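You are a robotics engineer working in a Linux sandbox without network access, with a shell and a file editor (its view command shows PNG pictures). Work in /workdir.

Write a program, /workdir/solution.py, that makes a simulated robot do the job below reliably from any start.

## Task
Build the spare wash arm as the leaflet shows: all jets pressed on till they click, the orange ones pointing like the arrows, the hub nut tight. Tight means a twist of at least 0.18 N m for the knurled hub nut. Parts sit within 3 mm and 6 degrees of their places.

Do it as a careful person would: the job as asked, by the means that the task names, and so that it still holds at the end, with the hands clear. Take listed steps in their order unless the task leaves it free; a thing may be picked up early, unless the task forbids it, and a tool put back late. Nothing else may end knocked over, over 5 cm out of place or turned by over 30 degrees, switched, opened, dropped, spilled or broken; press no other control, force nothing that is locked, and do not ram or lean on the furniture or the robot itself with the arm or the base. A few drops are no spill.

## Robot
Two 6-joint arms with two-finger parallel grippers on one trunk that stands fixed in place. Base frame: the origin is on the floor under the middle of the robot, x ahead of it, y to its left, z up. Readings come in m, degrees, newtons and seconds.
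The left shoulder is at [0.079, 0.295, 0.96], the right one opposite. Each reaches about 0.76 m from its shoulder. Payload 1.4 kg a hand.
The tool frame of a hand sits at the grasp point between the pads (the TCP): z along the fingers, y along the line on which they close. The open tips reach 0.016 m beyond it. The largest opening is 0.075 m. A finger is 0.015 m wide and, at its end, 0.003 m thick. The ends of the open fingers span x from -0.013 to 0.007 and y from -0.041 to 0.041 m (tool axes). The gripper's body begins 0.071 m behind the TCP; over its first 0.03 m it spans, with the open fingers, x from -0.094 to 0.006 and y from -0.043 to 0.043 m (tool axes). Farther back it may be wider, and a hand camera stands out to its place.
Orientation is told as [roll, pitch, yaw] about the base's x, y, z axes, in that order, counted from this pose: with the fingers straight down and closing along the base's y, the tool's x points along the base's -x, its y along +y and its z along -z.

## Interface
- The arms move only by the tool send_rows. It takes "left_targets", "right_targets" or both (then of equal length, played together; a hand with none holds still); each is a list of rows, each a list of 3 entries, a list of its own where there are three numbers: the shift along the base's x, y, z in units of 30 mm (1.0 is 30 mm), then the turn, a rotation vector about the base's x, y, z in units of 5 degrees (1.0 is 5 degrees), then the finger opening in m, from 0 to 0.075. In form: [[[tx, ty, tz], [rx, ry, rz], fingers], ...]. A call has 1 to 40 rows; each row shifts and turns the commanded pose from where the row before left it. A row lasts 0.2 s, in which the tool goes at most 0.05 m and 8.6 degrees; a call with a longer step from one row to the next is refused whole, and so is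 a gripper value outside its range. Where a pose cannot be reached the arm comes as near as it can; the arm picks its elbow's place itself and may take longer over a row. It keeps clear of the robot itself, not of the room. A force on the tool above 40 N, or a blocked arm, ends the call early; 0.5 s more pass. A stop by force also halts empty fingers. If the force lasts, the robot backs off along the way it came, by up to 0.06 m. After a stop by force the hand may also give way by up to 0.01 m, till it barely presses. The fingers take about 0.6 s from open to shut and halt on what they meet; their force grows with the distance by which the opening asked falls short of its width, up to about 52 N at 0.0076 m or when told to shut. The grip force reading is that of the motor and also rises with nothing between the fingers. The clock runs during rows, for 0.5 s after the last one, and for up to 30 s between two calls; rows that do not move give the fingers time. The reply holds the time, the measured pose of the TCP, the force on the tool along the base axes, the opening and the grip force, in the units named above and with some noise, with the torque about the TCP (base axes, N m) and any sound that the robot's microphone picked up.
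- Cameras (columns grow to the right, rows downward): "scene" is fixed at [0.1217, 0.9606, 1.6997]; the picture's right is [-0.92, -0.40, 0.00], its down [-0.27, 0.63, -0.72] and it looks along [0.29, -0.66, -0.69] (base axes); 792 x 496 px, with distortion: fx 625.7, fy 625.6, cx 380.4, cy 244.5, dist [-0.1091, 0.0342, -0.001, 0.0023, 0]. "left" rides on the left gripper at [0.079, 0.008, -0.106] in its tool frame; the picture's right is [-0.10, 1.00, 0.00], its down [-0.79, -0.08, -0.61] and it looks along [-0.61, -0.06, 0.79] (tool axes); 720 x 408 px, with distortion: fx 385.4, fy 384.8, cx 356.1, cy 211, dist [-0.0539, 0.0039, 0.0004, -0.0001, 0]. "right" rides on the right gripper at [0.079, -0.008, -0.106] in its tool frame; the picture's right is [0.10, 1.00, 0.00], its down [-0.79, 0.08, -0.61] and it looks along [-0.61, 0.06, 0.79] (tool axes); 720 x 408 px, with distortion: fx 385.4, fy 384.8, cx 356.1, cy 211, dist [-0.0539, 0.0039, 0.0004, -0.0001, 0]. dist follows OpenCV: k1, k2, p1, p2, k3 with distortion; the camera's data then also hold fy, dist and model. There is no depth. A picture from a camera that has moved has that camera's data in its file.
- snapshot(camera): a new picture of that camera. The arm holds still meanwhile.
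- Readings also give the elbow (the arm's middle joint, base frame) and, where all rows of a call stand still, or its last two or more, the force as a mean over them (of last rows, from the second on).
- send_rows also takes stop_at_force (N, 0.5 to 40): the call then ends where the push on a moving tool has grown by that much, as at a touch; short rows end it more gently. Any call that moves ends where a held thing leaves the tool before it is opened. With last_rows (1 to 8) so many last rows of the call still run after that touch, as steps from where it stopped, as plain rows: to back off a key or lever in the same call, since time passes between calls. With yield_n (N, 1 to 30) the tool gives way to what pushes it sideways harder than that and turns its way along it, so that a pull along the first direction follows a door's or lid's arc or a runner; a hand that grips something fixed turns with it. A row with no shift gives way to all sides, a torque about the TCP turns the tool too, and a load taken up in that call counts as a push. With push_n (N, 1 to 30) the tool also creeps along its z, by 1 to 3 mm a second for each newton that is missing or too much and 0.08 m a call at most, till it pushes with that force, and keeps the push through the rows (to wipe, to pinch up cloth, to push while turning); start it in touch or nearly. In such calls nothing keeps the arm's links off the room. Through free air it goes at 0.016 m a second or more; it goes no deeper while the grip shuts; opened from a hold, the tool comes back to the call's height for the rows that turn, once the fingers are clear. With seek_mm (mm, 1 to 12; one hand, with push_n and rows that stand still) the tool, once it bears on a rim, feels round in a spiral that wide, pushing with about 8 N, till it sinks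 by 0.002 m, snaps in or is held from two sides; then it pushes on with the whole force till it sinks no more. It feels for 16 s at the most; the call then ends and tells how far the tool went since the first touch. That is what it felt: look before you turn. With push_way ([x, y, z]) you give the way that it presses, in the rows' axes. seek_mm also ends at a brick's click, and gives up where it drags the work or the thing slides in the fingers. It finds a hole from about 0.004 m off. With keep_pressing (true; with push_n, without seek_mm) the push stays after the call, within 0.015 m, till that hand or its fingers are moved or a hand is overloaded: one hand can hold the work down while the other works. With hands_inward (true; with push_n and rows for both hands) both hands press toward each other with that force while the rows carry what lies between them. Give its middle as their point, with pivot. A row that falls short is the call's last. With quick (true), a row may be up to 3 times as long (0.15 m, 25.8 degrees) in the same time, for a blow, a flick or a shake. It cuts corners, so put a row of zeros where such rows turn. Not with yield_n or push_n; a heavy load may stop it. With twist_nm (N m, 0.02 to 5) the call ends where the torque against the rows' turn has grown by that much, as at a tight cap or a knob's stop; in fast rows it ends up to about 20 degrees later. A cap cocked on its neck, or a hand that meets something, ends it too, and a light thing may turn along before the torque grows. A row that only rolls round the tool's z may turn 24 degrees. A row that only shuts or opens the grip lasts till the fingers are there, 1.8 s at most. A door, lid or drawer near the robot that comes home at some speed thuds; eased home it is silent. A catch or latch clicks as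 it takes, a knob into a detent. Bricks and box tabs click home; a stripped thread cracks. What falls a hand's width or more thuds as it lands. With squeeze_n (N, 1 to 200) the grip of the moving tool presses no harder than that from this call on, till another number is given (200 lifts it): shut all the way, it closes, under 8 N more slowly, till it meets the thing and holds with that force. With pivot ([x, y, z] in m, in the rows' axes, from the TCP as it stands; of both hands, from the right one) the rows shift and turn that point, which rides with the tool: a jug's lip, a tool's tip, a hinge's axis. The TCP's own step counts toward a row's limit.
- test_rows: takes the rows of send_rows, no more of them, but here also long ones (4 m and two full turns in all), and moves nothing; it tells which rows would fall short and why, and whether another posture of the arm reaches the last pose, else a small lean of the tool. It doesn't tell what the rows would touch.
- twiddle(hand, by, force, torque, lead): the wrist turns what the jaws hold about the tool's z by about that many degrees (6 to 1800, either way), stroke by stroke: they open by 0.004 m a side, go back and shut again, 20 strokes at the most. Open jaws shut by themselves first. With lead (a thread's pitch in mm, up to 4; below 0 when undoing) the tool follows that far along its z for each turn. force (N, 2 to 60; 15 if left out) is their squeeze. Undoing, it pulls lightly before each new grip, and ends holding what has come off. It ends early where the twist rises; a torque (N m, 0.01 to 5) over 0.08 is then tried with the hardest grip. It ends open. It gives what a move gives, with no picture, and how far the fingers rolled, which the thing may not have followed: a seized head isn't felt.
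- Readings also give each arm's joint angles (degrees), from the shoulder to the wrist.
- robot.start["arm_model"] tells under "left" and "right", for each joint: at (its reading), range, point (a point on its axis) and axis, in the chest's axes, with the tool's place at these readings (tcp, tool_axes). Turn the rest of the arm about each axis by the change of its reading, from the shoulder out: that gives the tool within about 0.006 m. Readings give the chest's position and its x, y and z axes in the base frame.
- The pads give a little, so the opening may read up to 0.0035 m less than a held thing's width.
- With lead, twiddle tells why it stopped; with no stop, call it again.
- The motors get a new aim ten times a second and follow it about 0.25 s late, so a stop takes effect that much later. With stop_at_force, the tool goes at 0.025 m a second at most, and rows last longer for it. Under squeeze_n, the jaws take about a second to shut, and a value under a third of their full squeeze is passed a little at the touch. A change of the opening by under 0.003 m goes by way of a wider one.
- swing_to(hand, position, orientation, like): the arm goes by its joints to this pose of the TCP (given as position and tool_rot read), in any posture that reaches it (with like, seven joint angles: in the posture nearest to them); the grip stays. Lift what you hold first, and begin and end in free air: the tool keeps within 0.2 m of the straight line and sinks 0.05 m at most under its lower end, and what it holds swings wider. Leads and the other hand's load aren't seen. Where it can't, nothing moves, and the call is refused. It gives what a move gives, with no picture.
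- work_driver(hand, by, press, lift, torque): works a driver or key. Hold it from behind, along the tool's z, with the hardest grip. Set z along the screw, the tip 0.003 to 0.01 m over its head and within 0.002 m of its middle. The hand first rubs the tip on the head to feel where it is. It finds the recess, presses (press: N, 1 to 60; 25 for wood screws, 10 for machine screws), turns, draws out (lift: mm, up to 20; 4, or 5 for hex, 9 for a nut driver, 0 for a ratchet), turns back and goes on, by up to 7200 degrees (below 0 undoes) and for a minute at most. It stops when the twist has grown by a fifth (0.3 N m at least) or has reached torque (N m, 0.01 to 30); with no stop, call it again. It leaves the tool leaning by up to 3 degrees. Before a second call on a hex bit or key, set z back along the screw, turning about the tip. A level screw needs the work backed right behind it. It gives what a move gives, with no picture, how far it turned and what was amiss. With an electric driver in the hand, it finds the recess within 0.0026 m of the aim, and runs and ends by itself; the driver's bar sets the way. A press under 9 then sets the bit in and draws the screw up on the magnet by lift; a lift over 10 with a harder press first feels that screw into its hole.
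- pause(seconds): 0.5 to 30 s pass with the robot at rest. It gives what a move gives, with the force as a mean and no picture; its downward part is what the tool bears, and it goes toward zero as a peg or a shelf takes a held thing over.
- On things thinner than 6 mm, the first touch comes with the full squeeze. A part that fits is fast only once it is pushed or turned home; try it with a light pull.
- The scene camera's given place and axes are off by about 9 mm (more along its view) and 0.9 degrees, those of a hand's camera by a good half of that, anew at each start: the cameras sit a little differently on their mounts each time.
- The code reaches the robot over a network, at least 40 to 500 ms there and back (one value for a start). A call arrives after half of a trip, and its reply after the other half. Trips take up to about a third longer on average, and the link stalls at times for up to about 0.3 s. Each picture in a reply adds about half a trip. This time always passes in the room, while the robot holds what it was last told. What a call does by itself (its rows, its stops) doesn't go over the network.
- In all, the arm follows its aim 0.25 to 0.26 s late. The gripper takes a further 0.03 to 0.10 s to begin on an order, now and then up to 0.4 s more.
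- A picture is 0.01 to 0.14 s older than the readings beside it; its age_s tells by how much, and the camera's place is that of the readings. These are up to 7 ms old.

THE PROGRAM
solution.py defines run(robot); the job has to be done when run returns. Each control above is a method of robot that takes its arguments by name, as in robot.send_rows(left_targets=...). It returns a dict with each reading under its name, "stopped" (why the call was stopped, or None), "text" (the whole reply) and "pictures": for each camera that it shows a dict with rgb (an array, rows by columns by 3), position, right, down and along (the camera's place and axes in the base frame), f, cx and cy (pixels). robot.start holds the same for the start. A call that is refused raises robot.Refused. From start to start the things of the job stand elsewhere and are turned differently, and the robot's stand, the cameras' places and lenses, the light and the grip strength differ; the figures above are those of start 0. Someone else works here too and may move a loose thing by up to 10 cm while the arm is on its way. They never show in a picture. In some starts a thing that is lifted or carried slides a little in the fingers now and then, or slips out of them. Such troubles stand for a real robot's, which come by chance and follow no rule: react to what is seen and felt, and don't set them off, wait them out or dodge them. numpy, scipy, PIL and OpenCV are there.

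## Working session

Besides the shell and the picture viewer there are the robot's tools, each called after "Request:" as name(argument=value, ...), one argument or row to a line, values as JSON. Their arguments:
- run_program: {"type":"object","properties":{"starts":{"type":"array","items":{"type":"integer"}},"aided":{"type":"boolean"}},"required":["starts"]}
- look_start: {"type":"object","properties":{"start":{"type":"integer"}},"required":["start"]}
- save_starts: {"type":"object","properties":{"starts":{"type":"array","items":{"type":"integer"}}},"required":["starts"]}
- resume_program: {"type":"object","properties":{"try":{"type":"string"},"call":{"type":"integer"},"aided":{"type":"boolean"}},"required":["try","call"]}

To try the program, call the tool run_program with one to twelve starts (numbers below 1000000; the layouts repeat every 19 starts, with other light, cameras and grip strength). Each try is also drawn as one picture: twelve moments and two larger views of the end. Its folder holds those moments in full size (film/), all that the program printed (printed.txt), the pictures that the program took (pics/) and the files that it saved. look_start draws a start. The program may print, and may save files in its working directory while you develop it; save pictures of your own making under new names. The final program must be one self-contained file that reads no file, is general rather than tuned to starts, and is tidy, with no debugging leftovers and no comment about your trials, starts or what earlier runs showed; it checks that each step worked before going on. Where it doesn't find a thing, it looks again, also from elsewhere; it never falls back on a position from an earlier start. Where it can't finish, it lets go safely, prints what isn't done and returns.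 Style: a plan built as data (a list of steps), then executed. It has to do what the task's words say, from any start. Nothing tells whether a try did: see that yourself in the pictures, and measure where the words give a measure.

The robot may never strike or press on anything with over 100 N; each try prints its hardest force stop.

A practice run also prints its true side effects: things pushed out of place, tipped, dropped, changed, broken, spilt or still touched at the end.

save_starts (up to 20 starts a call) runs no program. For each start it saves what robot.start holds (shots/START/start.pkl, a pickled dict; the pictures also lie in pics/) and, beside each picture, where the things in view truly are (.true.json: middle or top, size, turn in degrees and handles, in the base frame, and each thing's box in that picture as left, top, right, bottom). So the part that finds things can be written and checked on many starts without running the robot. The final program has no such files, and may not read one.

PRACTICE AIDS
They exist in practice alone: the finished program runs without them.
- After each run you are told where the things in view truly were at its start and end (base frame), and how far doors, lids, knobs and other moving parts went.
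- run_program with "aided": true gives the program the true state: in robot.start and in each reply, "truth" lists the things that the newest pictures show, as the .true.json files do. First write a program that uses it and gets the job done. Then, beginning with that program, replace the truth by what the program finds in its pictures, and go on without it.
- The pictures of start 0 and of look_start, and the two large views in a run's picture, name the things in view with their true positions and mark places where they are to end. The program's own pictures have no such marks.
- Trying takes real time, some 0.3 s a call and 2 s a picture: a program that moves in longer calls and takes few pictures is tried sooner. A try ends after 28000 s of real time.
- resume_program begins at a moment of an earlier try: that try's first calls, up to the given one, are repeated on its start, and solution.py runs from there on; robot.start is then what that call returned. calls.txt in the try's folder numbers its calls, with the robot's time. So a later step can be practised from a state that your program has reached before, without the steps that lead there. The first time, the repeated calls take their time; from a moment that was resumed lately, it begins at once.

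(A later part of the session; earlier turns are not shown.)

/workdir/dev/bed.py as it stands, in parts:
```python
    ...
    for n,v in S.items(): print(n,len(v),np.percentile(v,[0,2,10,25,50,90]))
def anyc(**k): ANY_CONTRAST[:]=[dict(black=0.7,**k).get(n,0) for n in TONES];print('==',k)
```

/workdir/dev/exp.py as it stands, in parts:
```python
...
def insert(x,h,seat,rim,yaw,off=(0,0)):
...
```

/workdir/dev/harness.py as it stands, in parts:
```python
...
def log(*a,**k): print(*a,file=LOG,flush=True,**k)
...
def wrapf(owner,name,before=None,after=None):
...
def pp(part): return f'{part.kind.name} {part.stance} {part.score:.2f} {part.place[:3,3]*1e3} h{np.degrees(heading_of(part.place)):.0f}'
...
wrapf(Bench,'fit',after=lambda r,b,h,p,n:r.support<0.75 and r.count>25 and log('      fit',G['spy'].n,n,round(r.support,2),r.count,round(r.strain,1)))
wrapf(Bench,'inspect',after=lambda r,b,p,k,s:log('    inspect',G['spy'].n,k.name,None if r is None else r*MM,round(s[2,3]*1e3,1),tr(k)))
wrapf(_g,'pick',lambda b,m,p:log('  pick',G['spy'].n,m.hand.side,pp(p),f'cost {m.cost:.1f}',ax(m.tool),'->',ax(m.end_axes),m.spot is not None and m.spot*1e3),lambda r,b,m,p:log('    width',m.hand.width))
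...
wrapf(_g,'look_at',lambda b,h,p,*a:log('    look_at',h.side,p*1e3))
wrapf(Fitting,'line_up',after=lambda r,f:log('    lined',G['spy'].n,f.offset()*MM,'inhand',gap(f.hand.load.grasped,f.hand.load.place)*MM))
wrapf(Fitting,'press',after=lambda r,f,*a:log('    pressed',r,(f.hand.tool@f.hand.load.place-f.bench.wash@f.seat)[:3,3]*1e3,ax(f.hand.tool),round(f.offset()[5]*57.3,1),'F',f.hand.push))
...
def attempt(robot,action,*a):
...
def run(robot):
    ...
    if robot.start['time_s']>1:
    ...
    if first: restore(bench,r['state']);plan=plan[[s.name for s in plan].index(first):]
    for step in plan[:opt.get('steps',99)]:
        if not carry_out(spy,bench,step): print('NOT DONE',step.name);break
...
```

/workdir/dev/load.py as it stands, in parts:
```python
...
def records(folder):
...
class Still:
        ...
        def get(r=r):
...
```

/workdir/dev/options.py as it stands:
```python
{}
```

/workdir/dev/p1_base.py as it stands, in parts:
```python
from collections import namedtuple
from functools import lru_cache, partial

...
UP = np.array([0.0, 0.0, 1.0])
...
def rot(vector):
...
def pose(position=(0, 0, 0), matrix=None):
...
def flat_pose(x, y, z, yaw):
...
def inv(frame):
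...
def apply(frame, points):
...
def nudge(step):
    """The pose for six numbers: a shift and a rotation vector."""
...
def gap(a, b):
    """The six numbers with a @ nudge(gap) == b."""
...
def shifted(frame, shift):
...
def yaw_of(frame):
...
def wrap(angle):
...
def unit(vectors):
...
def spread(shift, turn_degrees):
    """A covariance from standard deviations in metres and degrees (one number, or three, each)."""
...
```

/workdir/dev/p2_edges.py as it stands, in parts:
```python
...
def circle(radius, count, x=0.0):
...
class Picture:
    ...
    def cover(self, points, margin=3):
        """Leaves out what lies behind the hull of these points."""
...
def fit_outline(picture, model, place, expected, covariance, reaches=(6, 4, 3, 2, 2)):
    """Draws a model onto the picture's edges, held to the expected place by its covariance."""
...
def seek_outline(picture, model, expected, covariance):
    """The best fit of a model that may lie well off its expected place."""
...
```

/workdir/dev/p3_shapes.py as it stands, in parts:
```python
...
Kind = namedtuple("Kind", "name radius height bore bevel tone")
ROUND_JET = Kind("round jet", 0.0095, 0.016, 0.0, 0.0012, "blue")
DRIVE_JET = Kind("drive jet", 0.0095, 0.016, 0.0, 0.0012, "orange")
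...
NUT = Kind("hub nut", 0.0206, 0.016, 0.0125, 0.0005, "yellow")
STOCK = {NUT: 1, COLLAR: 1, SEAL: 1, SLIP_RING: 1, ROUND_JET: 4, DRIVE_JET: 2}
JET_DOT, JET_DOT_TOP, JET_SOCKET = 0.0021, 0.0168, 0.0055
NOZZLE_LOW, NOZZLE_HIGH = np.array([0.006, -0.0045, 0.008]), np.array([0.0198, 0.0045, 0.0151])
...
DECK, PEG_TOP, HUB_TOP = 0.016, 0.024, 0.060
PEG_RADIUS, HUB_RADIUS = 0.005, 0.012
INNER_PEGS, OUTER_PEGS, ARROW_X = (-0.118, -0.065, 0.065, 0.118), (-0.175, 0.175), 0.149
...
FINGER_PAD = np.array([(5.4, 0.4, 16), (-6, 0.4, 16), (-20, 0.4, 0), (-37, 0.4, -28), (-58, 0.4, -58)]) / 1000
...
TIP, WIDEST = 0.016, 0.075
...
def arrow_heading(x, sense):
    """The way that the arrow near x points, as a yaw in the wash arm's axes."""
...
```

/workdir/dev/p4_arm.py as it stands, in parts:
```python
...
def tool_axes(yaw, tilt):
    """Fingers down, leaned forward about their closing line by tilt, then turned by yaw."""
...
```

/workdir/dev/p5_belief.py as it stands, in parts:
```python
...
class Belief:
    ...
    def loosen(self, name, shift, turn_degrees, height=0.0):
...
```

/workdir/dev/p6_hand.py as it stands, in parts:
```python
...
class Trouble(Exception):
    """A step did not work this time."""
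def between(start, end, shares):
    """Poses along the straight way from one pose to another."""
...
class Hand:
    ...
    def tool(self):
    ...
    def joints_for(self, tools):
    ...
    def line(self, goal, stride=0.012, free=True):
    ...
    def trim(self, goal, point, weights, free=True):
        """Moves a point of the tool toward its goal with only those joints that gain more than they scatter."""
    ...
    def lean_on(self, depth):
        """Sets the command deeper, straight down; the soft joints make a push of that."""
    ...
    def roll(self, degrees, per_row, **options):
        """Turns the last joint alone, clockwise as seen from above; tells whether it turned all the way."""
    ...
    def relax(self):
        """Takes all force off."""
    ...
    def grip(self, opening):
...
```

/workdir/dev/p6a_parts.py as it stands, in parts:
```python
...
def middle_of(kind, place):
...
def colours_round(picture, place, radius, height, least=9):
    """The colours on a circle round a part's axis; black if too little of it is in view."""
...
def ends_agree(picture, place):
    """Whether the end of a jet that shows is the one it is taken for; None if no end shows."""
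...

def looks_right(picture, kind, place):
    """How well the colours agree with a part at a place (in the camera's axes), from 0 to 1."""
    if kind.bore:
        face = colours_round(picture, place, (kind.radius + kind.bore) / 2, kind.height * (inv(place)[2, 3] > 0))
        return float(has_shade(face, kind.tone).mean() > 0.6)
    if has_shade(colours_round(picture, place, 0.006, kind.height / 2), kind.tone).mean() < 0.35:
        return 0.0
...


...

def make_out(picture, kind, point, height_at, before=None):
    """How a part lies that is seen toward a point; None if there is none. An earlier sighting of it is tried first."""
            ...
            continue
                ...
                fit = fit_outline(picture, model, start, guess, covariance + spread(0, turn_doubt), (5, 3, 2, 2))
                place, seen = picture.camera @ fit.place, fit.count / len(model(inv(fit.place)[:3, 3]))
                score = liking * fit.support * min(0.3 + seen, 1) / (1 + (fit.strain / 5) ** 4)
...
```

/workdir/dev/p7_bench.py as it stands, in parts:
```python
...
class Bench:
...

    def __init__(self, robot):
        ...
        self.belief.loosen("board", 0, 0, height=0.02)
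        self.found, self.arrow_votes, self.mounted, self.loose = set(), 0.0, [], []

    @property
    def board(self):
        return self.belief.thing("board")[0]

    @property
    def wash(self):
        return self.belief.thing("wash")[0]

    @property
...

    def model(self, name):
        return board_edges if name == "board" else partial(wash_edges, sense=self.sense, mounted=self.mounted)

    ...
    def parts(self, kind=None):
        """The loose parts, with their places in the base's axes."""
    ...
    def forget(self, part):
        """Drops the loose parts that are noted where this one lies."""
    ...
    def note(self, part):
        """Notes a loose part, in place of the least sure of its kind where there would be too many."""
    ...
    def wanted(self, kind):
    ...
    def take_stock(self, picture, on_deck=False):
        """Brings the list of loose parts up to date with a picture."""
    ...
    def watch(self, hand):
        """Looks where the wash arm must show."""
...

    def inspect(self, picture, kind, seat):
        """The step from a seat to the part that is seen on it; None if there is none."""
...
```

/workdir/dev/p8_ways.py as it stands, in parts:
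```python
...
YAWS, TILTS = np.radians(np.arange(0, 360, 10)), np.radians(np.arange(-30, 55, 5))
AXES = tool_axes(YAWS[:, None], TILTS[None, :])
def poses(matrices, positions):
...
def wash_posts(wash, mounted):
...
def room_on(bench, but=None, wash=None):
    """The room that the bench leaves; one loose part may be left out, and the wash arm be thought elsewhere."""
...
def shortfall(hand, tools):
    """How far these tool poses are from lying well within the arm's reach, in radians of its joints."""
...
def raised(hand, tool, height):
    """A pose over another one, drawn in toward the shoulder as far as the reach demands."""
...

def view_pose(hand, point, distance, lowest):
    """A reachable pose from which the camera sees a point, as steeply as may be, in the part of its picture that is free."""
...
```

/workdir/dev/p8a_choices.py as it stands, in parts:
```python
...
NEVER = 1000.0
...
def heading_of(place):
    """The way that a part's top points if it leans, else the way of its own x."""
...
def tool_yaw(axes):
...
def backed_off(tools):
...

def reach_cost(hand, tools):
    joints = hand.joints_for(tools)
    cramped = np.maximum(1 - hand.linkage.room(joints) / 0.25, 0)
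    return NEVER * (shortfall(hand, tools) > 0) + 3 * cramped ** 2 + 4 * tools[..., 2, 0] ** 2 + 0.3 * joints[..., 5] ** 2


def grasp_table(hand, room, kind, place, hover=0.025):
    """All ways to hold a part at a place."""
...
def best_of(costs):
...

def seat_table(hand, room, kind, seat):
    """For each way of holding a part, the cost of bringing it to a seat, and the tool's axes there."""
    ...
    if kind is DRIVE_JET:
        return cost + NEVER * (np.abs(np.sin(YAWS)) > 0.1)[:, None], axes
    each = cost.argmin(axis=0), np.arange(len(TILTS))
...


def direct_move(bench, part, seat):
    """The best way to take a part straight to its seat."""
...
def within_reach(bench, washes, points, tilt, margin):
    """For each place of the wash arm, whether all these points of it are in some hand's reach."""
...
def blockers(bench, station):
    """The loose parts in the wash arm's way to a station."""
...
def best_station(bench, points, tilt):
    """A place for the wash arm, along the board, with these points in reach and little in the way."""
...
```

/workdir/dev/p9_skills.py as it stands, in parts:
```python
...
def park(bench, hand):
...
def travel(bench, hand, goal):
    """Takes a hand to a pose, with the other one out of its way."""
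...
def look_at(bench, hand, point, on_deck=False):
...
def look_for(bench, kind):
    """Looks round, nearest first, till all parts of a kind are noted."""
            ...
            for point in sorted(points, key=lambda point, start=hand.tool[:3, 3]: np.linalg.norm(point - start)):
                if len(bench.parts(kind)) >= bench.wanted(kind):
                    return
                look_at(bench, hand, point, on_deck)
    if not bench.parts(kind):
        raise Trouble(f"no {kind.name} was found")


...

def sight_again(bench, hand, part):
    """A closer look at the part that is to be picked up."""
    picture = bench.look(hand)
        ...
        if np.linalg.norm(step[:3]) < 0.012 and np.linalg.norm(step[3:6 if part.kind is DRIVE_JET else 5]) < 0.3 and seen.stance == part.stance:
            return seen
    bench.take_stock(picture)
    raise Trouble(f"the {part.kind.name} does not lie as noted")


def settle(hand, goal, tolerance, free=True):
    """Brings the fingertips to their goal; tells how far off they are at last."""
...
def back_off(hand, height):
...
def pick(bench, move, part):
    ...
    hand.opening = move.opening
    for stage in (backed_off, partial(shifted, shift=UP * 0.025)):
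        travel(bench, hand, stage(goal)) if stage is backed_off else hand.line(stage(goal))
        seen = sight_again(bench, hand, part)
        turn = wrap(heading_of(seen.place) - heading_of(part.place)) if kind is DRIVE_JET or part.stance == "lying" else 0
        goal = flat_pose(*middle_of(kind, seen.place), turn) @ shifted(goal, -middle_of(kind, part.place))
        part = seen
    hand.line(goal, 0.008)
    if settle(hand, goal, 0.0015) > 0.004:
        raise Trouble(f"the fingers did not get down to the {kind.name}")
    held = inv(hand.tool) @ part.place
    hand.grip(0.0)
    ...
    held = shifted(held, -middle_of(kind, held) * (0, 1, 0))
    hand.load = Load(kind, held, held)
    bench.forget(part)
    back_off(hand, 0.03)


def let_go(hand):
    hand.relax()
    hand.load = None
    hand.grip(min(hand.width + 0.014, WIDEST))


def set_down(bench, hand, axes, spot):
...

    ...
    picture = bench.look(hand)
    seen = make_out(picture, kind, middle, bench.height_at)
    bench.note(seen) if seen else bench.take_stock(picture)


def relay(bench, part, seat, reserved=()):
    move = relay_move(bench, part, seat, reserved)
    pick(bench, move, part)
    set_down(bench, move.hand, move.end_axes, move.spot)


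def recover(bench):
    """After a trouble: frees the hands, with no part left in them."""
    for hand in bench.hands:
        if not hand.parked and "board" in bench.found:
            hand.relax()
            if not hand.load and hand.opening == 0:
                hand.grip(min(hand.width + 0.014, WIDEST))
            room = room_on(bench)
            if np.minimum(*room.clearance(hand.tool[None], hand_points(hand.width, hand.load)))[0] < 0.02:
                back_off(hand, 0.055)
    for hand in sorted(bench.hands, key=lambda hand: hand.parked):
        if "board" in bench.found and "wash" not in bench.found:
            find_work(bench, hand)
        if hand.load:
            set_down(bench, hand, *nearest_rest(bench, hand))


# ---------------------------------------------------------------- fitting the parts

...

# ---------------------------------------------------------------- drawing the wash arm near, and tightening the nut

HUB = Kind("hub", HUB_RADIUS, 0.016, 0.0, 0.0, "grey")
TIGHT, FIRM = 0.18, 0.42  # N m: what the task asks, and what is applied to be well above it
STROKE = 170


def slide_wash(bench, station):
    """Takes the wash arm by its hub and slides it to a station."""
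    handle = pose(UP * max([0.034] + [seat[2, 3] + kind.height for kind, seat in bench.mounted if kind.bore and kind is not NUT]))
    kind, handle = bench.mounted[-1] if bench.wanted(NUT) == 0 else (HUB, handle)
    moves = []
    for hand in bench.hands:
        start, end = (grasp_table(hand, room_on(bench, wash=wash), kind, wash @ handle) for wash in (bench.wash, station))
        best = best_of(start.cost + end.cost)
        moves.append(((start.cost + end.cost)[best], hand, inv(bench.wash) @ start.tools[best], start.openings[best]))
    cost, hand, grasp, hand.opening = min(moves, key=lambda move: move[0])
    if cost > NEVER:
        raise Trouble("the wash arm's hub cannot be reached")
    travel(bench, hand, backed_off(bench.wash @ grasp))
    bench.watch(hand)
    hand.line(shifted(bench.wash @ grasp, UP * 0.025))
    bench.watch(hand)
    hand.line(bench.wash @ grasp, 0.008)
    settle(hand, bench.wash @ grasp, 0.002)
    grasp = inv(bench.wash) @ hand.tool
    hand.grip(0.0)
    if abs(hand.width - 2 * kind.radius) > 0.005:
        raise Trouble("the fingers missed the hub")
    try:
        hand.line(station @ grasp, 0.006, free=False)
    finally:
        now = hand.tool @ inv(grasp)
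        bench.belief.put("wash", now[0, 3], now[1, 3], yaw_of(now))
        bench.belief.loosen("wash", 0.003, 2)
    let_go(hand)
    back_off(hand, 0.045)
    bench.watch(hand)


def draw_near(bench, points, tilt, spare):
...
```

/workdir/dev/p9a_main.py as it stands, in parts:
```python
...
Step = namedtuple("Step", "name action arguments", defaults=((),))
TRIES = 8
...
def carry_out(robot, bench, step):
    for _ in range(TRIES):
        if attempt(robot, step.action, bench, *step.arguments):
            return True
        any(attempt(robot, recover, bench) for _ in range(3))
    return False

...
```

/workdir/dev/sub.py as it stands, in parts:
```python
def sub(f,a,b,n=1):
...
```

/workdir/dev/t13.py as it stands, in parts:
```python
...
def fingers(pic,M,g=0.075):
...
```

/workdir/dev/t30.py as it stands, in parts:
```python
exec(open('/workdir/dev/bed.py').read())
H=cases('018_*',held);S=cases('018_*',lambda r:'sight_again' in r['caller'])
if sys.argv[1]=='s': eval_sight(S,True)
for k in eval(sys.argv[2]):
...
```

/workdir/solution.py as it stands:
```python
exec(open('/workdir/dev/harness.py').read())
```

```bash
cd /workdir/dev; python - <<'E'
from sub import sub
sub('p3_shapes.py','JET_DOT, JET_DOT_TOP, JET_SOCKET = 0.0021, 0.0168, 0.0055','JET_DOT, JET_DOT_TOP, JET_SOCKET = 0.002, 0.0168, 0.0055')
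sub('p3_shapes.py','Kind("round jet", 0.0095, 0.016, 0.0, 0.0012, "blue")','Kind("round jet", 0.0094, 0.016, 0.0, 0.0011, "blue")')
# parts
sub('p6a_parts.py','''def looks_right(picture, kind, place):''','''def looks_right(picture, kind, place, least=9):''')
sub('p6a_parts.py','''kind.height * (inv(place)[2, 3] > 0))''','''kind.height * (inv(place)[2, 3] > 0), least)''')
sub('p6a_parts.py','''colours_round(picture, place, 0.006, kind.height / 2), kind.tone)''','''colours_round(picture, place, 0.006, kind.height / 2, least), kind.tone)''')
sub('p6a_parts.py','''def make_out(''','''def end_for_end(place):
    """A jet's place with its ends swapped."""
    return place @ pose(UP * ROUND_JET.height, rot((np.pi, 0, 0)))


def make_out(''')
sub('p6a_parts.py','''                place, seen = picture.camera @ fit.place,''','''                if stance == "lying" and kind is ROUND_JET and ends_agree(picture, fit.place) is False:
                    fit = fit_outline(picture, model, end_for_end(fit.place), end_for_end(guess), covariance + spread(0, turn_doubt), (3, 2, 2))
                place, seen = picture.camera @ fit.place,''')
# bench
sub('p7_bench.py','''        self.found, self.arrow_votes, self.mounted, self.loose = set(), 0.0, [], []
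''','''        self.found, self.arrow_votes, self.mounted, self.loose = set(), 0.0, [], []
        self.missing, self.retrying = dict.fromkeys(STOCK, 0), False
''')
s=open('p7_bench.py').read();i=s.index('    def inspect(')
s=s[:i]+'''    def inspect(self, picture, kind, seat, looseness=1):
        """The step from a seat to the part that is seen on it; None if there is none."""
        expected, picture = inv(picture.camera) @ self.wash @ seat, deepcopy(picture)
        if kind.bore and seat[2, 3] + kind.height < HUB_TOP:
            picture.cover(apply(expected, np.vstack([circle(HUB_RADIUS, 12)[0] + UP * z for z in (kind.height, HUB_TOP - seat[2, 3])])))
        doubt = spread((0.0008 * looseness,) * 2 + (0.004,), (looseness ** 2,) * 2 + (8 if kind is DRIVE_JET else 0.1,))
        fit = seek_outline(picture, partial(part_edges, kind), expected, doubt)
        return gap(expected, fit.place) if fit.support > 0.45 and fit.strain < 4 and looks_right(picture, kind, fit.place, 3) else None
'''
open('p7_bench.py','w').write(s)
sub('p7_bench.py','''    def model(self, name):''','''    @property
    def clicked(self):
        return any(hand.snaps for hand in self.hands)

    def nearest_hand(self, point):
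        return min(self.hands, key=lambda hand: np.linalg.norm((point - hand.linkage.foot)[:2]))

    def model(self, name):''')
sub('p1_base.py','from functools','from copy import deepcopy\nfrom functools')
# ways
s=open('p8_ways.py').read();i=s.index('def view_pose(')
s=s[:i]+'''def view_pose(hand, point, distance, lowest, ways=(-UP,)):
    """A reachable pose from which the camera sees a point in the free part of its picture, looking about one of these ways."""
    sight = hand.mount[:3, :3] @ unit(np.array([0, -0.3, 1]))
    tools = poses(AXES, point - AXES @ (hand.mount[:3, 3] + distance * sight)).reshape(-1, 4, 4)
    slant = np.arccos((tools[:, :3, :3] @ sight @ unit(np.array(ways)).T).max(axis=1))
    turn = np.abs(wrap(np.arctan2(-tools[:, 0, 1], tools[:, 1, 1]) - np.arctan2(*(point - hand.linkage.foot)[1::-1]) / 2))
    cost = 30 * shortfall(hand, tools) + 100 * np.maximum(lowest - tools[:, 2, 3], 0) + np.maximum(slant, 0.2) + 0.4 * turn / len(ways)
    return raised(hand, tools[np.argmin(cost)], lowest)
'''
open('p8_ways.py','w').write(s)
# skills
sub('p9_skills.py','''                if len(bench.parts(kind)) >= bench.wanted(kind):
                    return
                look_at(bench, hand, point, on_deck)
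''','''                if len(bench.parts(kind)) >= max(bench.wanted(kind) - bench.missing[kind], 1):
                    return
                look_at(bench, hand, point, on_deck)
    bench.missing[kind] = bench.wanted(kind) - len(bench.parts(kind))
''')
sub('p9_skills.py','''    for stage in (backed_off, partial(shifted, shift=UP * 0.025)):
        travel(bench, hand, stage(goal)) if stage is backed_off else hand.line(stage(goal))
        seen = sight_again(bench, hand, part)
        turn = wrap(heading_of(seen.place) - heading_of(part.place)) if kind is DRIVE_JET or part.stance == "lying" else 0
        goal = flat_pose(*middle_of(kind, seen.place), turn) @ shifted(goal, -middle_of(kind, part.place))
        part = seen
    hand.line(goal, 0.008)
    if settle(hand, goal, 0.0015) > 0.004:
        raise Trouble(f"the fingers did not get down to the {kind.name}")
''','''    travel(bench, hand, backed_off(goal))
    part, goal = aim_again(bench, hand, part, goal)
    hand.line(shifted(goal, UP * 0.025))
    part, goal = aim_again(bench, hand, part, goal)
    hand.line(goal, 0.008)
    if settle(hand, goal, 0.0015) > 0.004:
        raise Trouble(f"the fingers did not get down to the {kind.name}")
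    if kind.height < 0.01 and hand.tool[2, 3] > goal[2, 3] - 0.0005:
        hand.lean_on(0.003)
''')
sub('p9_skills.py','''def sight_again(bench, hand, part):
    """A closer look at the part that is to be picked up."""''','''def aim_again(bench, hand, part, goal):
    """A closer look at the part that is to be picked up; gives it, and the grasp moved along with it."""''')
sub('p9_skills.py','''            return seen
    bench.take_stock(picture)''','''            turn = wrap(heading_of(seen.place) - heading_of(part.place)) if part.kind is DRIVE_JET or part.stance == "lying" else 0
            return seen, flat_pose(*middle_of(part.kind, seen.place), turn) @ shifted(goal, -middle_of(part.kind, part.place))
    bench.take_stock(picture)''')
sub('p9_skills.py','''    seen = make_out(picture, kind, middle, bench.height_at)
    bench.note(seen) if seen else bench.take_stock(picture)


def relay(bench, part, seat, reserved=()):
''','''    seen = make_out(picture, kind, middle, bench.height_at)
    if seen:
        bench.note(seen)
    else:
        bench.take_stock(picture)


def tell_ends(bench, part):
    """Looks at an end of a round jet that lies on its side, since from above both ends look alike."""
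    middle, axis = middle_of(part.kind, part.place), part.place[:3, 2]
    hand = bench.nearest_hand(middle)
    travel(bench, hand, view_pose(hand, middle, 0.28, bench.board[2, 3] + 0.09, (axis - UP, -axis - UP)))
    picture = bench.look(hand)
    seen = make_out(picture, part.kind, middle_of(part.kind, part.place), bench.height_at, part)
    bench.forget(part)
    if not seen:
        bench.take_stock(picture)
        raise Trouble(f"the {part.kind.name} does not lie as noted")
    bench.note(seen)
    return seen


def relay(bench, part, seat, reserved=()):
    if part.kind is ROUND_JET and part.stance == "lying":
        part = tell_ends(bench, part)
''')
sub('p9_skills.py','''            hand.relax()
            if not hand.load and hand.opening == 0:
                hand.grip(min(hand.width + 0.014, WIDEST))
''','''            hand.relax()
            if hand.opening == 0 and (not hand.load or hand.snaps):
                let_go(hand)
''')
sub('p9_skills.py','''    hand.load = Load(kind, held, held)
    bench.forget(part)
    back_off(hand, 0.03)
''','''    hand.load = Load(kind, held, held)
    for each in bench.hands:
        each.snaps = 0
    bench.forget(part)
    back_off(hand, 0.03)
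''')
s=open('p9_skills.py').read();i=s.index('# ---------------------------------------------------------------- fitting the parts')
s=s[:i]+'''# ---------------------------------------------------------------- drawing the wash arm near

HUB = Kind("hub", HUB_RADIUS, 0.016, 0.0, 0.0, "grey")


def take_hold(bench, kind, place, stations=()):
    """Closes a hand round something on the wash arm, in a way that also works at the stations; gives that hand."""
    moves = []
    for hand in bench.hands:
        tables = [grasp_table(hand, room_on(bench, wash=wash), kind, wash @ place) for wash in (bench.wash, *stations)]
        cost = sum(table.cost for table in tables) + nozzle_cost(kind)
        best = best_of(cost)
        moves.append((cost[best], hand, inv(bench.wash) @ tables[0].tools[best], tables[0].openings[best]))
    cost, hand, grasp, opening = min(moves, key=lambda move: move[0])
    if cost > NEVER:
        raise Trouble(f"the {kind.name} cannot be reached")
    hand.opening = opening
    travel(bench, hand, backed_off(bench.wash @ grasp))
    bench.watch(hand)
    hand.line(shifted(bench.wash @ grasp, UP * 0.025))
    bench.watch(hand)
    hand.line(bench.wash @ grasp, 0.008)
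    settle(hand, bench.wash @ grasp, 0.0015)
    held = inv(hand.tool) @ bench.wash @ place
    hand.grip(0.0)
    bench.belief.loosen("wash", 0.001, 0.5)
    if abs(hand.width - 2 * kind.radius) > 0.005:
        raise Trouble(f"the fingers missed the {kind.name}")
    return hand, shifted(held, -middle_of(kind, held) * (0, 1, 0))


def slide_wash(bench, station):
    """Takes the wash arm by its hub, or by the nut on it, and slides it to a station."""
    stack = [seat[2, 3] + kind.height for kind, seat in bench.mounted if kind.bore]
    kind, handle = (HUB, pose(UP * max([0.034] + stack))) if bench.wanted(NUT) else bench.mounted[-1]
    hand, held = take_hold(bench, kind, handle, [station])
    try:
        hand.line(station @ handle @ inv(held), 0.006, free=False)
    finally:
        now = hand.tool @ held @ inv(handle)
        bench.belief.put("wash", now[0, 3], now[1, 3], yaw_of(now))
        bench.belief.loosen("wash", 0.003, 2)
    let_go(hand)
    back_off(hand, 0.045)
    bench.watch(hand)


def draw_near(bench, points, tilt, spare):
    """Slides the wash arm till these points of it are in reach with the fingers leaned by tilt, or spare more."""
    station = None
    for _ in range(14):
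        if within_reach(bench, bench.wash[None], points, tilt + spare, 0)[0] and abs(np.sin(yaw_of(inv(bench.board) @ bench.wash))) < 0.4:
            return
        for kind in filter(bench.wanted, STOCK):
            look_for(bench, kind)
        station = best_station(bench, points, tilt) if station is None else station
        in_the_way = blockers(bench, station)
        if in_the_way:
            part = min(in_the_way, key=lambda part: part.place[0, 3])
            along = 0 if part.kind.bore else 0.12 * np.sign(apply(inv(station), part.place[:3, 3])[0])
            lane = [post for wash in between(bench.wash, station, np.linspace(0, 1, 6)) for post in wash_posts(wash, [])]
            relay(bench, part, station @ seat_for(bench, part.kind, along, DECK), lane)
        else:
            slide_wash(bench, station)
            station = None
    raise Trouble("the wash arm could not be brought within reach")


def reach_pegs(bench, spare_degrees=5):
    free = [along for along in INNER_PEGS + OUTER_PEGS if all(seat[0, 3] != along for _, seat in bench.mounted)]
    draw_near(bench, [(along, 0, 0.05) for along in free], np.radians(25), np.radians(spare_degrees))


def reach_hub(bench, spare_degrees=0):
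    draw_near(bench, [(0, 0, 0.065)], 0.0, np.radians(spare_degrees))


# ---------------------------------------------------------------- fitting the parts

# Where to aim beside the seat, in the tool's axes, each time that a part has met the rim.
FEELERS = np.array([(0, 0, 0), (0, 0, 0), (1.5, 0, 0), (-1.5, 0, 0), (0, 1.5, 0), (0, -1.5, 0)]) / 1000
CENTRING = (1, 1, 0.3, 0.02, 0.02, 0.005)
ENTERED = 0.005


def seat_for(bench, kind, along, height):
    return flat_pose(along, 0, height, arrow_heading(along, bench.sense) if kind is DRIVE_JET else 0)


def rim_over(kind, seat):
    """How high the top of the peg or the hub stands over a seat."""
    return (HUB_TOP if kind.bore else PEG_TOP) - seat[2, 3]


class Fitting:
    """A held part on its way down a peg or the hub."""

    def __init__(self, bench, hand, seat, yaw):
        self.bench, self.hand, self.seat, self.yaw, self.kind = bench, hand, seat, yaw, hand.load.kind
        self.rim, self.aside = rim_over(self.kind, seat), np.zeros(3)

    def target(self, height=0.0):
        return shifted(self.bench.wash @ self.seat, self.aside + UP * height)

    def goal(self, height):
        target, back = self.target(height), inv(self.hand.load.place)
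        spin = 0 if self.kind is DRIVE_JET else self.yaw - tool_yaw(target @ back)
        return target @ flat_pose(0, 0, 0, spin) @ back

    def offset(self):
        """The step from the seat to the held part."""
        return gap(self.target(), self.hand.tool @ self.hand.load.place)

    def entered(self):
        return self.offset()[2] < self.rim - ENTERED or self.bench.clicked

    def look(self):
        if "load" not in self.bench.watch(self.hand).made_out:
            raise Trouble(f"the {self.kind.name} was not made out in the fingers")

    def step_to(self, height, free=True):
        weights = CENTRING[:5] + (0.03,) if self.kind is DRIVE_JET else CENTRING
        self.hand.trim(self.goal(height), self.hand.load.place[:3, 3], weights, free)

    def line_up(self, free):
        self.hand.line(self.goal(self.rim + 0.014), 0.008, free)
        self.look()
        for height in (0.009, 0.005):
            self.step_to(self.rim + height)
        self.look()
        for _ in range(5):
            offset = self.offset()
            if np.hypot(*offset[:2]) < 0.001 and (self.kind is not DRIVE_JET or abs(offset[5]) < np.radians(1.5)):
                break
            self.step_to(self.rim + 0.004)

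    def enter(self):
        """Gets the part over the rim of its peg or the hub."""
        travel(self.bench, self.hand, self.goal(self.rim + 0.03))
        self.look()
        tips = apply(inv(self.hand.load.place), FINGER_PAD[:2])[:, 2].min()
        if tips < (-0.003 if self.kind.bore else 0.0) or max(shortfall(self.hand, self.goal(h)) for h in (0, self.rim + 0.014)) > 0.05:
            raise Trouble(f"the {self.kind.name} sits badly in the fingers")
        for number, feeler in enumerate(FEELERS):
            self.aside = self.hand.tool[:3, :3] @ feeler * (1, 1, 0)
            self.line_up(free=number == 0)
            self.step_to(self.rim - ENTERED, free=False)
            for _ in range(3):
                if not self.entered():
                    self.hand.lean_on(0.004)
            self.bench.belief.loosen("wash", 0.001, 0.5)
            if self.entered():
                return
        raise Trouble(f"the {self.kind.name} did not go on")

    def press(self, done, most):
        """Presses in small steps till done, with no more than so many newtons."""
        for _ in range(14):
            if done() or self.hand.push > most:
                break
            self.hand.lean_on(0.005)
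        return done()

    def click_home(self):
        self.press(lambda: self.bench.clicked and self.hand.push > 8, 25)
        if not self.bench.clicked and self.offset()[2] > 0.002:
            raise Trouble(f"the {self.kind.name} did not click")

    def slide_home(self):
        if self.kind is not NUT:
            self.hand.line(self.goal(0), 0.006, free=False)
        low = self.rim - ENTERED if self.kind is NUT else 0.002
        if not self.press(lambda: self.offset()[2] < low and self.hand.push > 4, 14):
            raise Trouble(f"the {self.kind.name} stuck on the hub")


def fetch(bench, kind, seat):
    """Gets a part into a hand so that it can go on its seat."""
    for _ in range(5):
        look_for(bench, kind)
        part = min(bench.parts(kind), key=lambda part: apply(inv(bench.wash), part.place[:3, 3])[0])
        move = direct_move(bench, part, bench.wash @ seat)
        if move.cost < NEVER:
            pick(bench, move, part)
            return Fitting(bench, move.hand, seat, tool_yaw(move.end_axes))
        relay(bench, part, bench.wash @ seat)
    raise Trouble(f"the {kind.name} could not be brought within reach")


def part_on(bench, kind, seat):
    """Looks at a peg or the hub from aslant; gives the place of the part that is on it, or None."""
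    point = apply(bench.wash, seat[:3, 3])
    hand = bench.nearest_hand(point)
    travel(bench, hand, view_pose(hand, point, 0.25, bench.board[2, 3] + 0.11, circle(0.7, 24)[0] - UP))
    picture = bench.watch(hand)
    for share, looseness in ((0, 1), (0.4, 1), (0.8, 1), (1, 3)):
        higher = shifted(seat, UP * share * rim_over(kind, seat))
        step = bench.inspect(picture, kind, higher, looseness)
        if step is not None:
            return higher @ nudge(step)
    return None


def is_down(kind, seat, place):
    """Whether a part has gone as far down its peg or the hub as it should by pressing."""
    return place[2, 3] - seat[2, 3] < (rim_over(kind, seat) - ENTERED if kind is NUT else 0.003 if kind.bore else 0.0015)


def put_on(bench, kind, seat, left):
    """Takes a part, loose or left on its peg or the hub, and presses it down; gives its place as then seen, or None."""
    if left is None:
        fitting = fetch(bench, kind, seat)
    else:
        hand, held = take_hold(bench, kind, left)
        hand.load = Load(kind, held, held)
        fitting = Fitting(bench, hand, seat, tool_yaw(hand.tool))
    if left is None or not fitting.entered():
        fitting.enter()
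    if kind.bore:
        fitting.slide_home()
    else:
        fitting.click_home()
    felt = shifted(seat, UP * fitting.offset()[2] * (kind is NUT))
    let_go(fitting.hand)
    bench.belief.loosen("wash", 0.0015, 0.7)
    bench.mounted.append((kind, felt))
    try:
        back_off(fitting.hand, 0.055 if kind.bore else 0.04)
        step = bench.inspect(bench.watch(fitting.hand), kind, felt)
    finally:
        bench.mounted.pop()
    return None if step is None else felt @ nudge(step)


def fit_part(bench, kind, along, height):
    """Puts a part on its seat and makes sure that it is there."""
    seat = seat_for(bench, kind, along, height)
    place = part_on(bench, kind, seat) if bench.retrying else None
    if place is None:
        reach_hub(bench, 25) if kind.bore else reach_pegs(bench, 10)
    if place is None or not (kind.bore and is_down(kind, seat, place)):
        place = put_on(bench, kind, seat, place)
    if not (place is not None and is_down(kind, seat, place) or bench.clicked and not kind.bore):
        raise Trouble(f"the {kind.name} does not sit on its place")
    bench.mounted.append((kind, shifted(seat, UP * (place[2, 3] - height)) if kind is NUT else seat))
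    for hand in bench.hands:
        hand.snaps = 0


def turn_test(bench, along):
    seat = seat_for(bench, DRIVE_JET, along, DECK)
    for angle in (10, -10):
        place = part_on(bench, DRIVE_JET, seat)
        print("before", np.degrees(gap(seat, place)[5]), np.degrees(yaw_of(bench.wash)))
        hand, held = take_hold(bench, DRIVE_JET, place)
        hand.line(bench.wash @ place @ flat_pose(0, 0, 0, np.radians(angle)) @ inv(held), 0.006, free=False)
        print(hand.reply["text"])
        let_go(hand)
        bench.belief.loosen("wash", 0.005, 3)
        back_off(hand, 0.04)
        print("after", np.degrees(bench.inspect(bench.watch(hand), DRIVE_JET, seat)[5]), np.degrees(yaw_of(bench.wash)))


# ---------------------------------------------------------------- tightening the nut

FIRM = 0.42  # N m as read: well above what the task asks, even with the wrist's own friction taken off
STROKE = 170


def measure_nut(bench, hand):
    """Looks at the nut between the open fingers and notes its height on the hub."""
    kind, seat = bench.mounted[-1]
    step = bench.inspect(bench.watch(hand), kind, seat)
    if step is None:
        raise Trouble("the nut is not seen on the hub")
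    bench.mounted[-1] = kind, shifted(seat, UP * step[2])
    return seat[2, 3] + step[2]


def wind_up(hand, room_left):
    """Turns on in small steps till the twist is firm; gives the twist reached."""
    twists = [0.0, 0.0]
    for _ in range(min(int(room_left / 1.5), 20)):
        hand.roll(1.5, 2)
        twists.append(hand.twist)
        if min(twists[-2:]) > FIRM or twists[-1] > 1.5 * FIRM:
            break
    return min(twists[-2:])


def stroke(hand, nearly_down):
    """Turns the held nut on by a stroke, or back where it binds too early; gives the twist reached."""
    hand.lean_on(0.028)
    first = hand.joints[5]
    if hand.roll(STROKE, 5, twist_nm=0.15):
        return 0.0
    turned = abs(np.degrees(hand.joints[5] - first))
    if not nearly_down:
        hand.roll(-turned - 20, 5, twist_nm=0.5)
        return 0.0
    hand.lean_on(0.028)
    return wind_up(hand, STROKE + 20 - turned)


def tighten(bench, height):
    """Screws the nut down stroke by stroke, pressing on it so that the wash arm stays put."""
    reach_hub(bench)
    hand = bench.nearest_hand(bench.wash[:3, 3])

    def goal():
        towards = bench.wash[:3, 3] - hand.linkage.foot
        return pose(apply(bench.wash, (0, 0, height + 0.005 + TIP)), tool_axes(np.arctan2(towards[1], towards[0]) + np.radians(STROKE / 2), 0))

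    hand.opening = 2 * NUT.radius + 0.014
    travel(bench, hand, raised(hand, goal(), goal()[2, 3] + 0.03))
    for _ in range(14):
        nearly_down = measure_nut(bench, hand) < height + 0.005
        hand.line(goal(), 0.008)
        settle(hand, goal(), 0.0012)
        hand.grip(0.0)
        if abs(hand.width - 2 * NUT.radius) > 0.004:
            raise Trouble("the fingers missed the nut")
        twist = stroke(hand, nearly_down)
        let_go(hand)
        bench.belief.loosen("wash", 0.002, 2)
        if twist > FIRM:
            back_off(hand, 0.04)
            if measure_nut(bench, hand) > height + 0.003:
                raise Trouble("the nut jams before it is down")
            print(f"The hub nut holds {twist:.2f} N m.")
            return
        hand.line(goal())
    raise Trouble("the nut does not get tight")


def clear_hands(bench):
    for hand in bench.hands:
        park(bench, hand)
'''
open('p9_skills.py','w').write(s)
sub('p8a_choices.py','''def seat_table(''','''def nozzle_cost(kind):
    """A drive jet goes on only with its nozzle standing out between the fingers."""
    return NEVER * (np.abs(np.sin(YAWS)) > 0.1)[:, None] * (kind is DRIVE_JET)


def seat_table(''')
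sub('p8a_choices.py','return cost + NEVER * (np.abs(np.sin(YAWS)) > 0.1)[:, None], axes','return cost + nozzle_cost(kind), axes')
sub('p8a_choices.py','''def reach_cost(hand, tools):
    joints = hand.joints_for(tools)
''','''def reach_cost(hand, tools):
    joints = hand.joints_for(tools)
''')
sub('p9a_main.py','''    for _ in range(TRIES):
        if attempt(robot, step.action, bench, *step.arguments):
            return True
        any(attempt(robot, recover, bench) for _ in range(3))
''','''    for number in range(TRIES):
        bench.retrying = number > 0
        if attempt(robot, step.action, bench, *step.arguments):
            return True
        for _ in range(3):
            if attempt(robot, recover, bench):
                break
''')
sub('harness.py',"wrapf(Bench,'inspect',after=lambda r,b,p,k,s:","wrapf(Bench,'inspect',after=lambda r,b,p,k,s,*a:")
sub('harness.py',"wrapf(Fitting,'line_up',after=lambda r,f:","wrapf(_g,'tell_ends',after=lambda r,b,p:log('    ends',G['spy'].n,pp(p),'->',pp(r)))\nwrapf(Fitting,'line_up',after=lambda r,f,**k:")
sub('harness.py',"    for step in plan[:opt.get('steps',99)]:","    if opt.get('turn') and abs(spy.start['left_position'][0]-opt['turn'])<1e-4: plan.insert(9,Step('turn test',turn_test,(0.175,)))\n    for step in plan[:opt.get('steps',99)]:")
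sub('bed.py',"def anyc","def anyc") if False else None
E
sed -i "s/'sight_again' in r\['caller'\]/('sight_again' in r['caller'] or 'aim_again' in r['caller'])/g" t30.py
python - <<'E'
exec(open('/workdir/dev/load.py').read())
print(records('/workdir/runs/018_start4')[0]['start']['left_position'])
E
python t22.py | tail -20
```

```text
[0.2938, 0.1599, 1.0086]
start30 16 SLIDE [664.65 -36.98]->[568.12 -19.59] (relay hub n fla r 3 y10t15>y-0t15 lean0) (relay round fla l 4 y-20t30>y-20t30 lean0) rouL1t20 rouL2t25 rouR4t40 rouR1t20 (relay drive fla l 2 y-137t-0>y-10t-0 lean0) driL1t15 (relay drive fla r 2 y47t-0>y90t-0 lean0) driR2t15 SLIDE [568.12 -19.59]->[ 485.89 -131.67] (relay beari fla r 2 y40t5>y-10t5 lean0) (relay hub n fla r 2 y0t15>y-0t15 lean0) (relay slip  lea l 8 y-57t35>y-10t10 lean12) sliL4t35 beaR0t5 hubR4t30 hubR1t15
start35 16 SLIDE [659.73   8.07]->[574.18  -3.33] (relay round fla l 2 y-30t20>y-30t20 lean0) rouL2t20 rouL2t25 rouR2t25 rouR1t20 (relay drive fla l 5 y-33t25>y-90t25 lean0) driL2t15 (relay drive fla r 2 y8t-0>y-80t-0 lean0) driR2t15 SLIDE [574.18  -3.33]->[477.45 115.29] (relay beari fla l 2 y-29t-0>y20t-0 lean0) (relay hub s fla l 2 y-9t20>y-10t20 lean0) sliL2t5 beaL0t-0 hubL2t20 (relay hub n lea r 6 y-108t-10>y10t10 lean7) hubR3t35
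start100 14 SLIDE [611.57  44.43]->[541.55 115.31] (relay beari fla l 2 y-21t10>y-30t10 lean0) (relay slip  fla l 1 y29t5>y-0t5 lean0) rouL1t5 rouL1t10 rouL1t20 rouR2t25 driL1t5 driR2t20 SLIDE [541.55 115.31]->[476.55 116.1 ] (relay beari fla l 1 y-30t-0>y10t-0 lean0) (relay slip  fla l 1 y0t-0>y20t-0 lean0) sliL1t-0 beaL0t-0 hubR4t35 hubL1t10
start102 17 SLIDE [ 609.47 -100.29]->[553.7  -90.48] (relay hub n fla r 1 y9t5>y10t5 lean0) (relay drive fla r 3 y-8t20>y90t20 lean0) rouL2t25 rouL2t30 rouR1t15 rouR1t10 driL2t25 driR1t10 SLIDE [553.7  -90.48]->[ 488.75 -140.54] (relay hub n fla r 1 y10t-0>y-20t-0 lean0) sliR1t-0 beaR0t-0 (relay hub s lea r 2 y3t15>y90t-10 lean1) hubR2t10 hubR0t5
start103 17 SLIDE [614.25  89.62]->[558.39  90.42] (relay drive fla l 2 y7t10>y70t10 lean0) (relay round fla l 1 y-10t10>y-10t10 lean0) (relay round fla r 3 y30t20>y40t20 lean0) rouL1t10 (relay round lyi l 6 y1t30>y-80t-30 lean30) rouL1t15 rouL2t25 rouR2t25 driL1t10 driR2t20 SLIDE [558.39  90.42]->[494.62 161.54] (relay hub n fla l 1 y-20t-0>y20t-0 lean0) sliL2t15 beaR3t40 hubL2t10 hubL0t-0
start105 5 rouL1t15 rouL1t20 rouR2t25 rouR2t20 driL4t15 driR2t20 SLIDE [565.82  44.01]->[465.78  94.99] sliL1t-0 beaL0t-0 hubL2t-0 (relay hub n lea r 2 y92t5>y40t-10 lean1) hubL0t5
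start107 7 rouL1t15 rouL1t20 rouR2t25 rouR1t20 driL2t15 (relay drive fla r 3 y-3t10>y100t10 lean0) driR2t20 SLIDE [566.83  20.44]->[458.46  75.74] (relay slip  fla l 1 y-48t-0>y10t-0 lean0) (relay hub n fla r 2 y40t15>y40t15 lean0) sliL1t-0 beaR1t25 hubR3t25 hubL0t5
start109 9 SLIDE [624.36  41.74]->[568.34  12.77] (relay slip  fla l 3 y-10t10>y-0t10 lean0) (relay round lyi l 6 y88t-30>y-0t35 lean25) rouL1t20 rouL2t25 rouR2t30 rouR1t20 driL1t15 (relay drive fla r 2 y-1t5>y-70t5 lean0) driR2t15 SLIDE [568.34  12.77]->[442.17 -55.11] (relay hub s fla r 2 y40t5>y-0t5 lean0) sliL2t15 beaL1t15 hubR1t-0 hubR0t10
start95 11 rouL1t20 rouL1t20 rouR2t30 rouR2t25 (relay drive lea r 6 y16t15>y110t-10 lean16) (relay drive fla l 2 y-33t-0>y-120t-0 lean0) driL2t15 driR2t20 SLIDE [573.99  40.  ]->[464.21  92.35] (relay hub s fla l 1 y2t5>y-40t5 lean0) (relay slip  lea l 2 y88t5>y-0t20 lean2) sliL2t10 beaL0t10 hubL1t-0 hubL0t-0
start96 11 (relay round lyi l 7 y95t-30>y-10t35 lean25) rouL1t20 rouR2t30 rouR1t15 rouR1t15 driL3t15 driR1t10 SLIDE [558.42 -52.6 ]->[467.09 -91.81] (relay beari fla l 1 y-23t5>y-40t5 lean0) sliR2t5 beaR0t-0 hubR2t-0 (relay hub n lea r 1 y75t10>y-0t-10 lean0) hubR0t5
start97 13 SLIDE [610.21  12.11]->[574.51   1.35] (relay hub n fla l 4 y-30t15>y-40t15 lean0) rouL1t20 (relay round lea l 3 y8t15>y-20t-10 lean1) rouL2t25 rouR2t25 rouR1t20 driL1t15 (relay drive fla r 2 y24t5>y110t5 lean0) driR2t20 SLIDE [574.51   1.35]->[ 492.5  -150.31] (relay hub n fla r 2 y60t5>y-10t5 lean0) sliR3t30 (relay beari lea l 3 y84t-10>y-20t5 lean2) beaR2t25 hubR2t15 hubR0t5
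start98 2 rouL1t15 rouL1t20 rouR1t20 rouR1t20 driL1t15 driR1t15 SLIDE [556.71  -1.97]->[ 480.39 -121.82] sliR2t15 beaR0t-0 hubL4t35 hubR0t5
```

```bash
cd /workdir/dev; python t21.py
```

```text
start30 10 5.2 [] []
start35 10 7.9 [] []
start100 10 6.8 [] []
start102 10 7.0 [] []
start103 10 7.3 [] []
start105 10 7.9 [] []
start107 10 6.5 [] []
start109 10 6.3 [] []
start95 10 7.2 [] []
start96 10 12.0 ['hub nut flat>leaning 0.75 d6'] []
start97 10 11.4 [] []
start98 10 10.0 [] []
```

```bash
cd /workdir/dev; python - <<'E'
from sub import sub
sub('p9_skills.py','''    return place[2, 3] - seat[2, 3] < (rim_over(kind, seat) - ENTERED if kind is NUT else 0.003 if kind.bore else 0.0015)
''','''    allowed = rim_over(kind, seat) - ENTERED + 0.002 if kind is NUT else 0.003 if kind.bore else 0.0015
    return place is not None and place[2, 3] - seat[2, 3] < allowed
''')
sub('p9_skills.py','''    if left is None:
        fitting = fetch(bench, kind, seat)
''','''    if left is None:
        keep_in_reach(bench, kind)
        fitting = fetch(bench, kind, seat)
''')
sub('p9_skills.py','''    if place is None:
        reach_hub(bench, 25) if kind.bore else reach_pegs(bench, 10)
    if place is None or not (kind.bore and is_down(kind, seat, place)):
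        place = put_on(bench, kind, seat, place)
    if not (place is not None and is_down(kind, seat, place) or bench.clicked and not kind.bore):
        raise Trouble(f"the {kind.name} does not sit on its place")
''','''    if not (is_down(kind, seat, place) if kind.bore else bench.clicked):
        place = put_on(bench, kind, seat, place)
        if not is_down(kind, seat, place) and (kind.bore or not bench.clicked):
            raise Trouble(f"the {kind.name} does not sit on its place")
''')
sub('p9_skills.py','''    draw_near(bench, [(0, 0, 0.065)], 0.0, np.radians(spare_degrees))
''','''    draw_near(bench, [(0, 0, 0.065)], 0.0, np.radians(spare_degrees))


def keep_in_reach(bench, kind):
    """Draws the wash arm near again if it has come to lie too far off for a kind of part."""
    if kind.bore:
        reach_hub(bench, spare_degrees=25)
    else:
        reach_pegs(bench, spare_degrees=10)
''')
E
echo "dict(turn=0.2938)" > options.py; python -c "exec(open('load.py').read())"; python -m pyflakes --version; cat $(ls p[0-9]*_*.py | grep -v '0.py') > /tmp/all.py; python -m pyflakes /tmp/all.py
```

```text
python3.13: No module named pyflakes
python3.13: No module named pyflakes
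```

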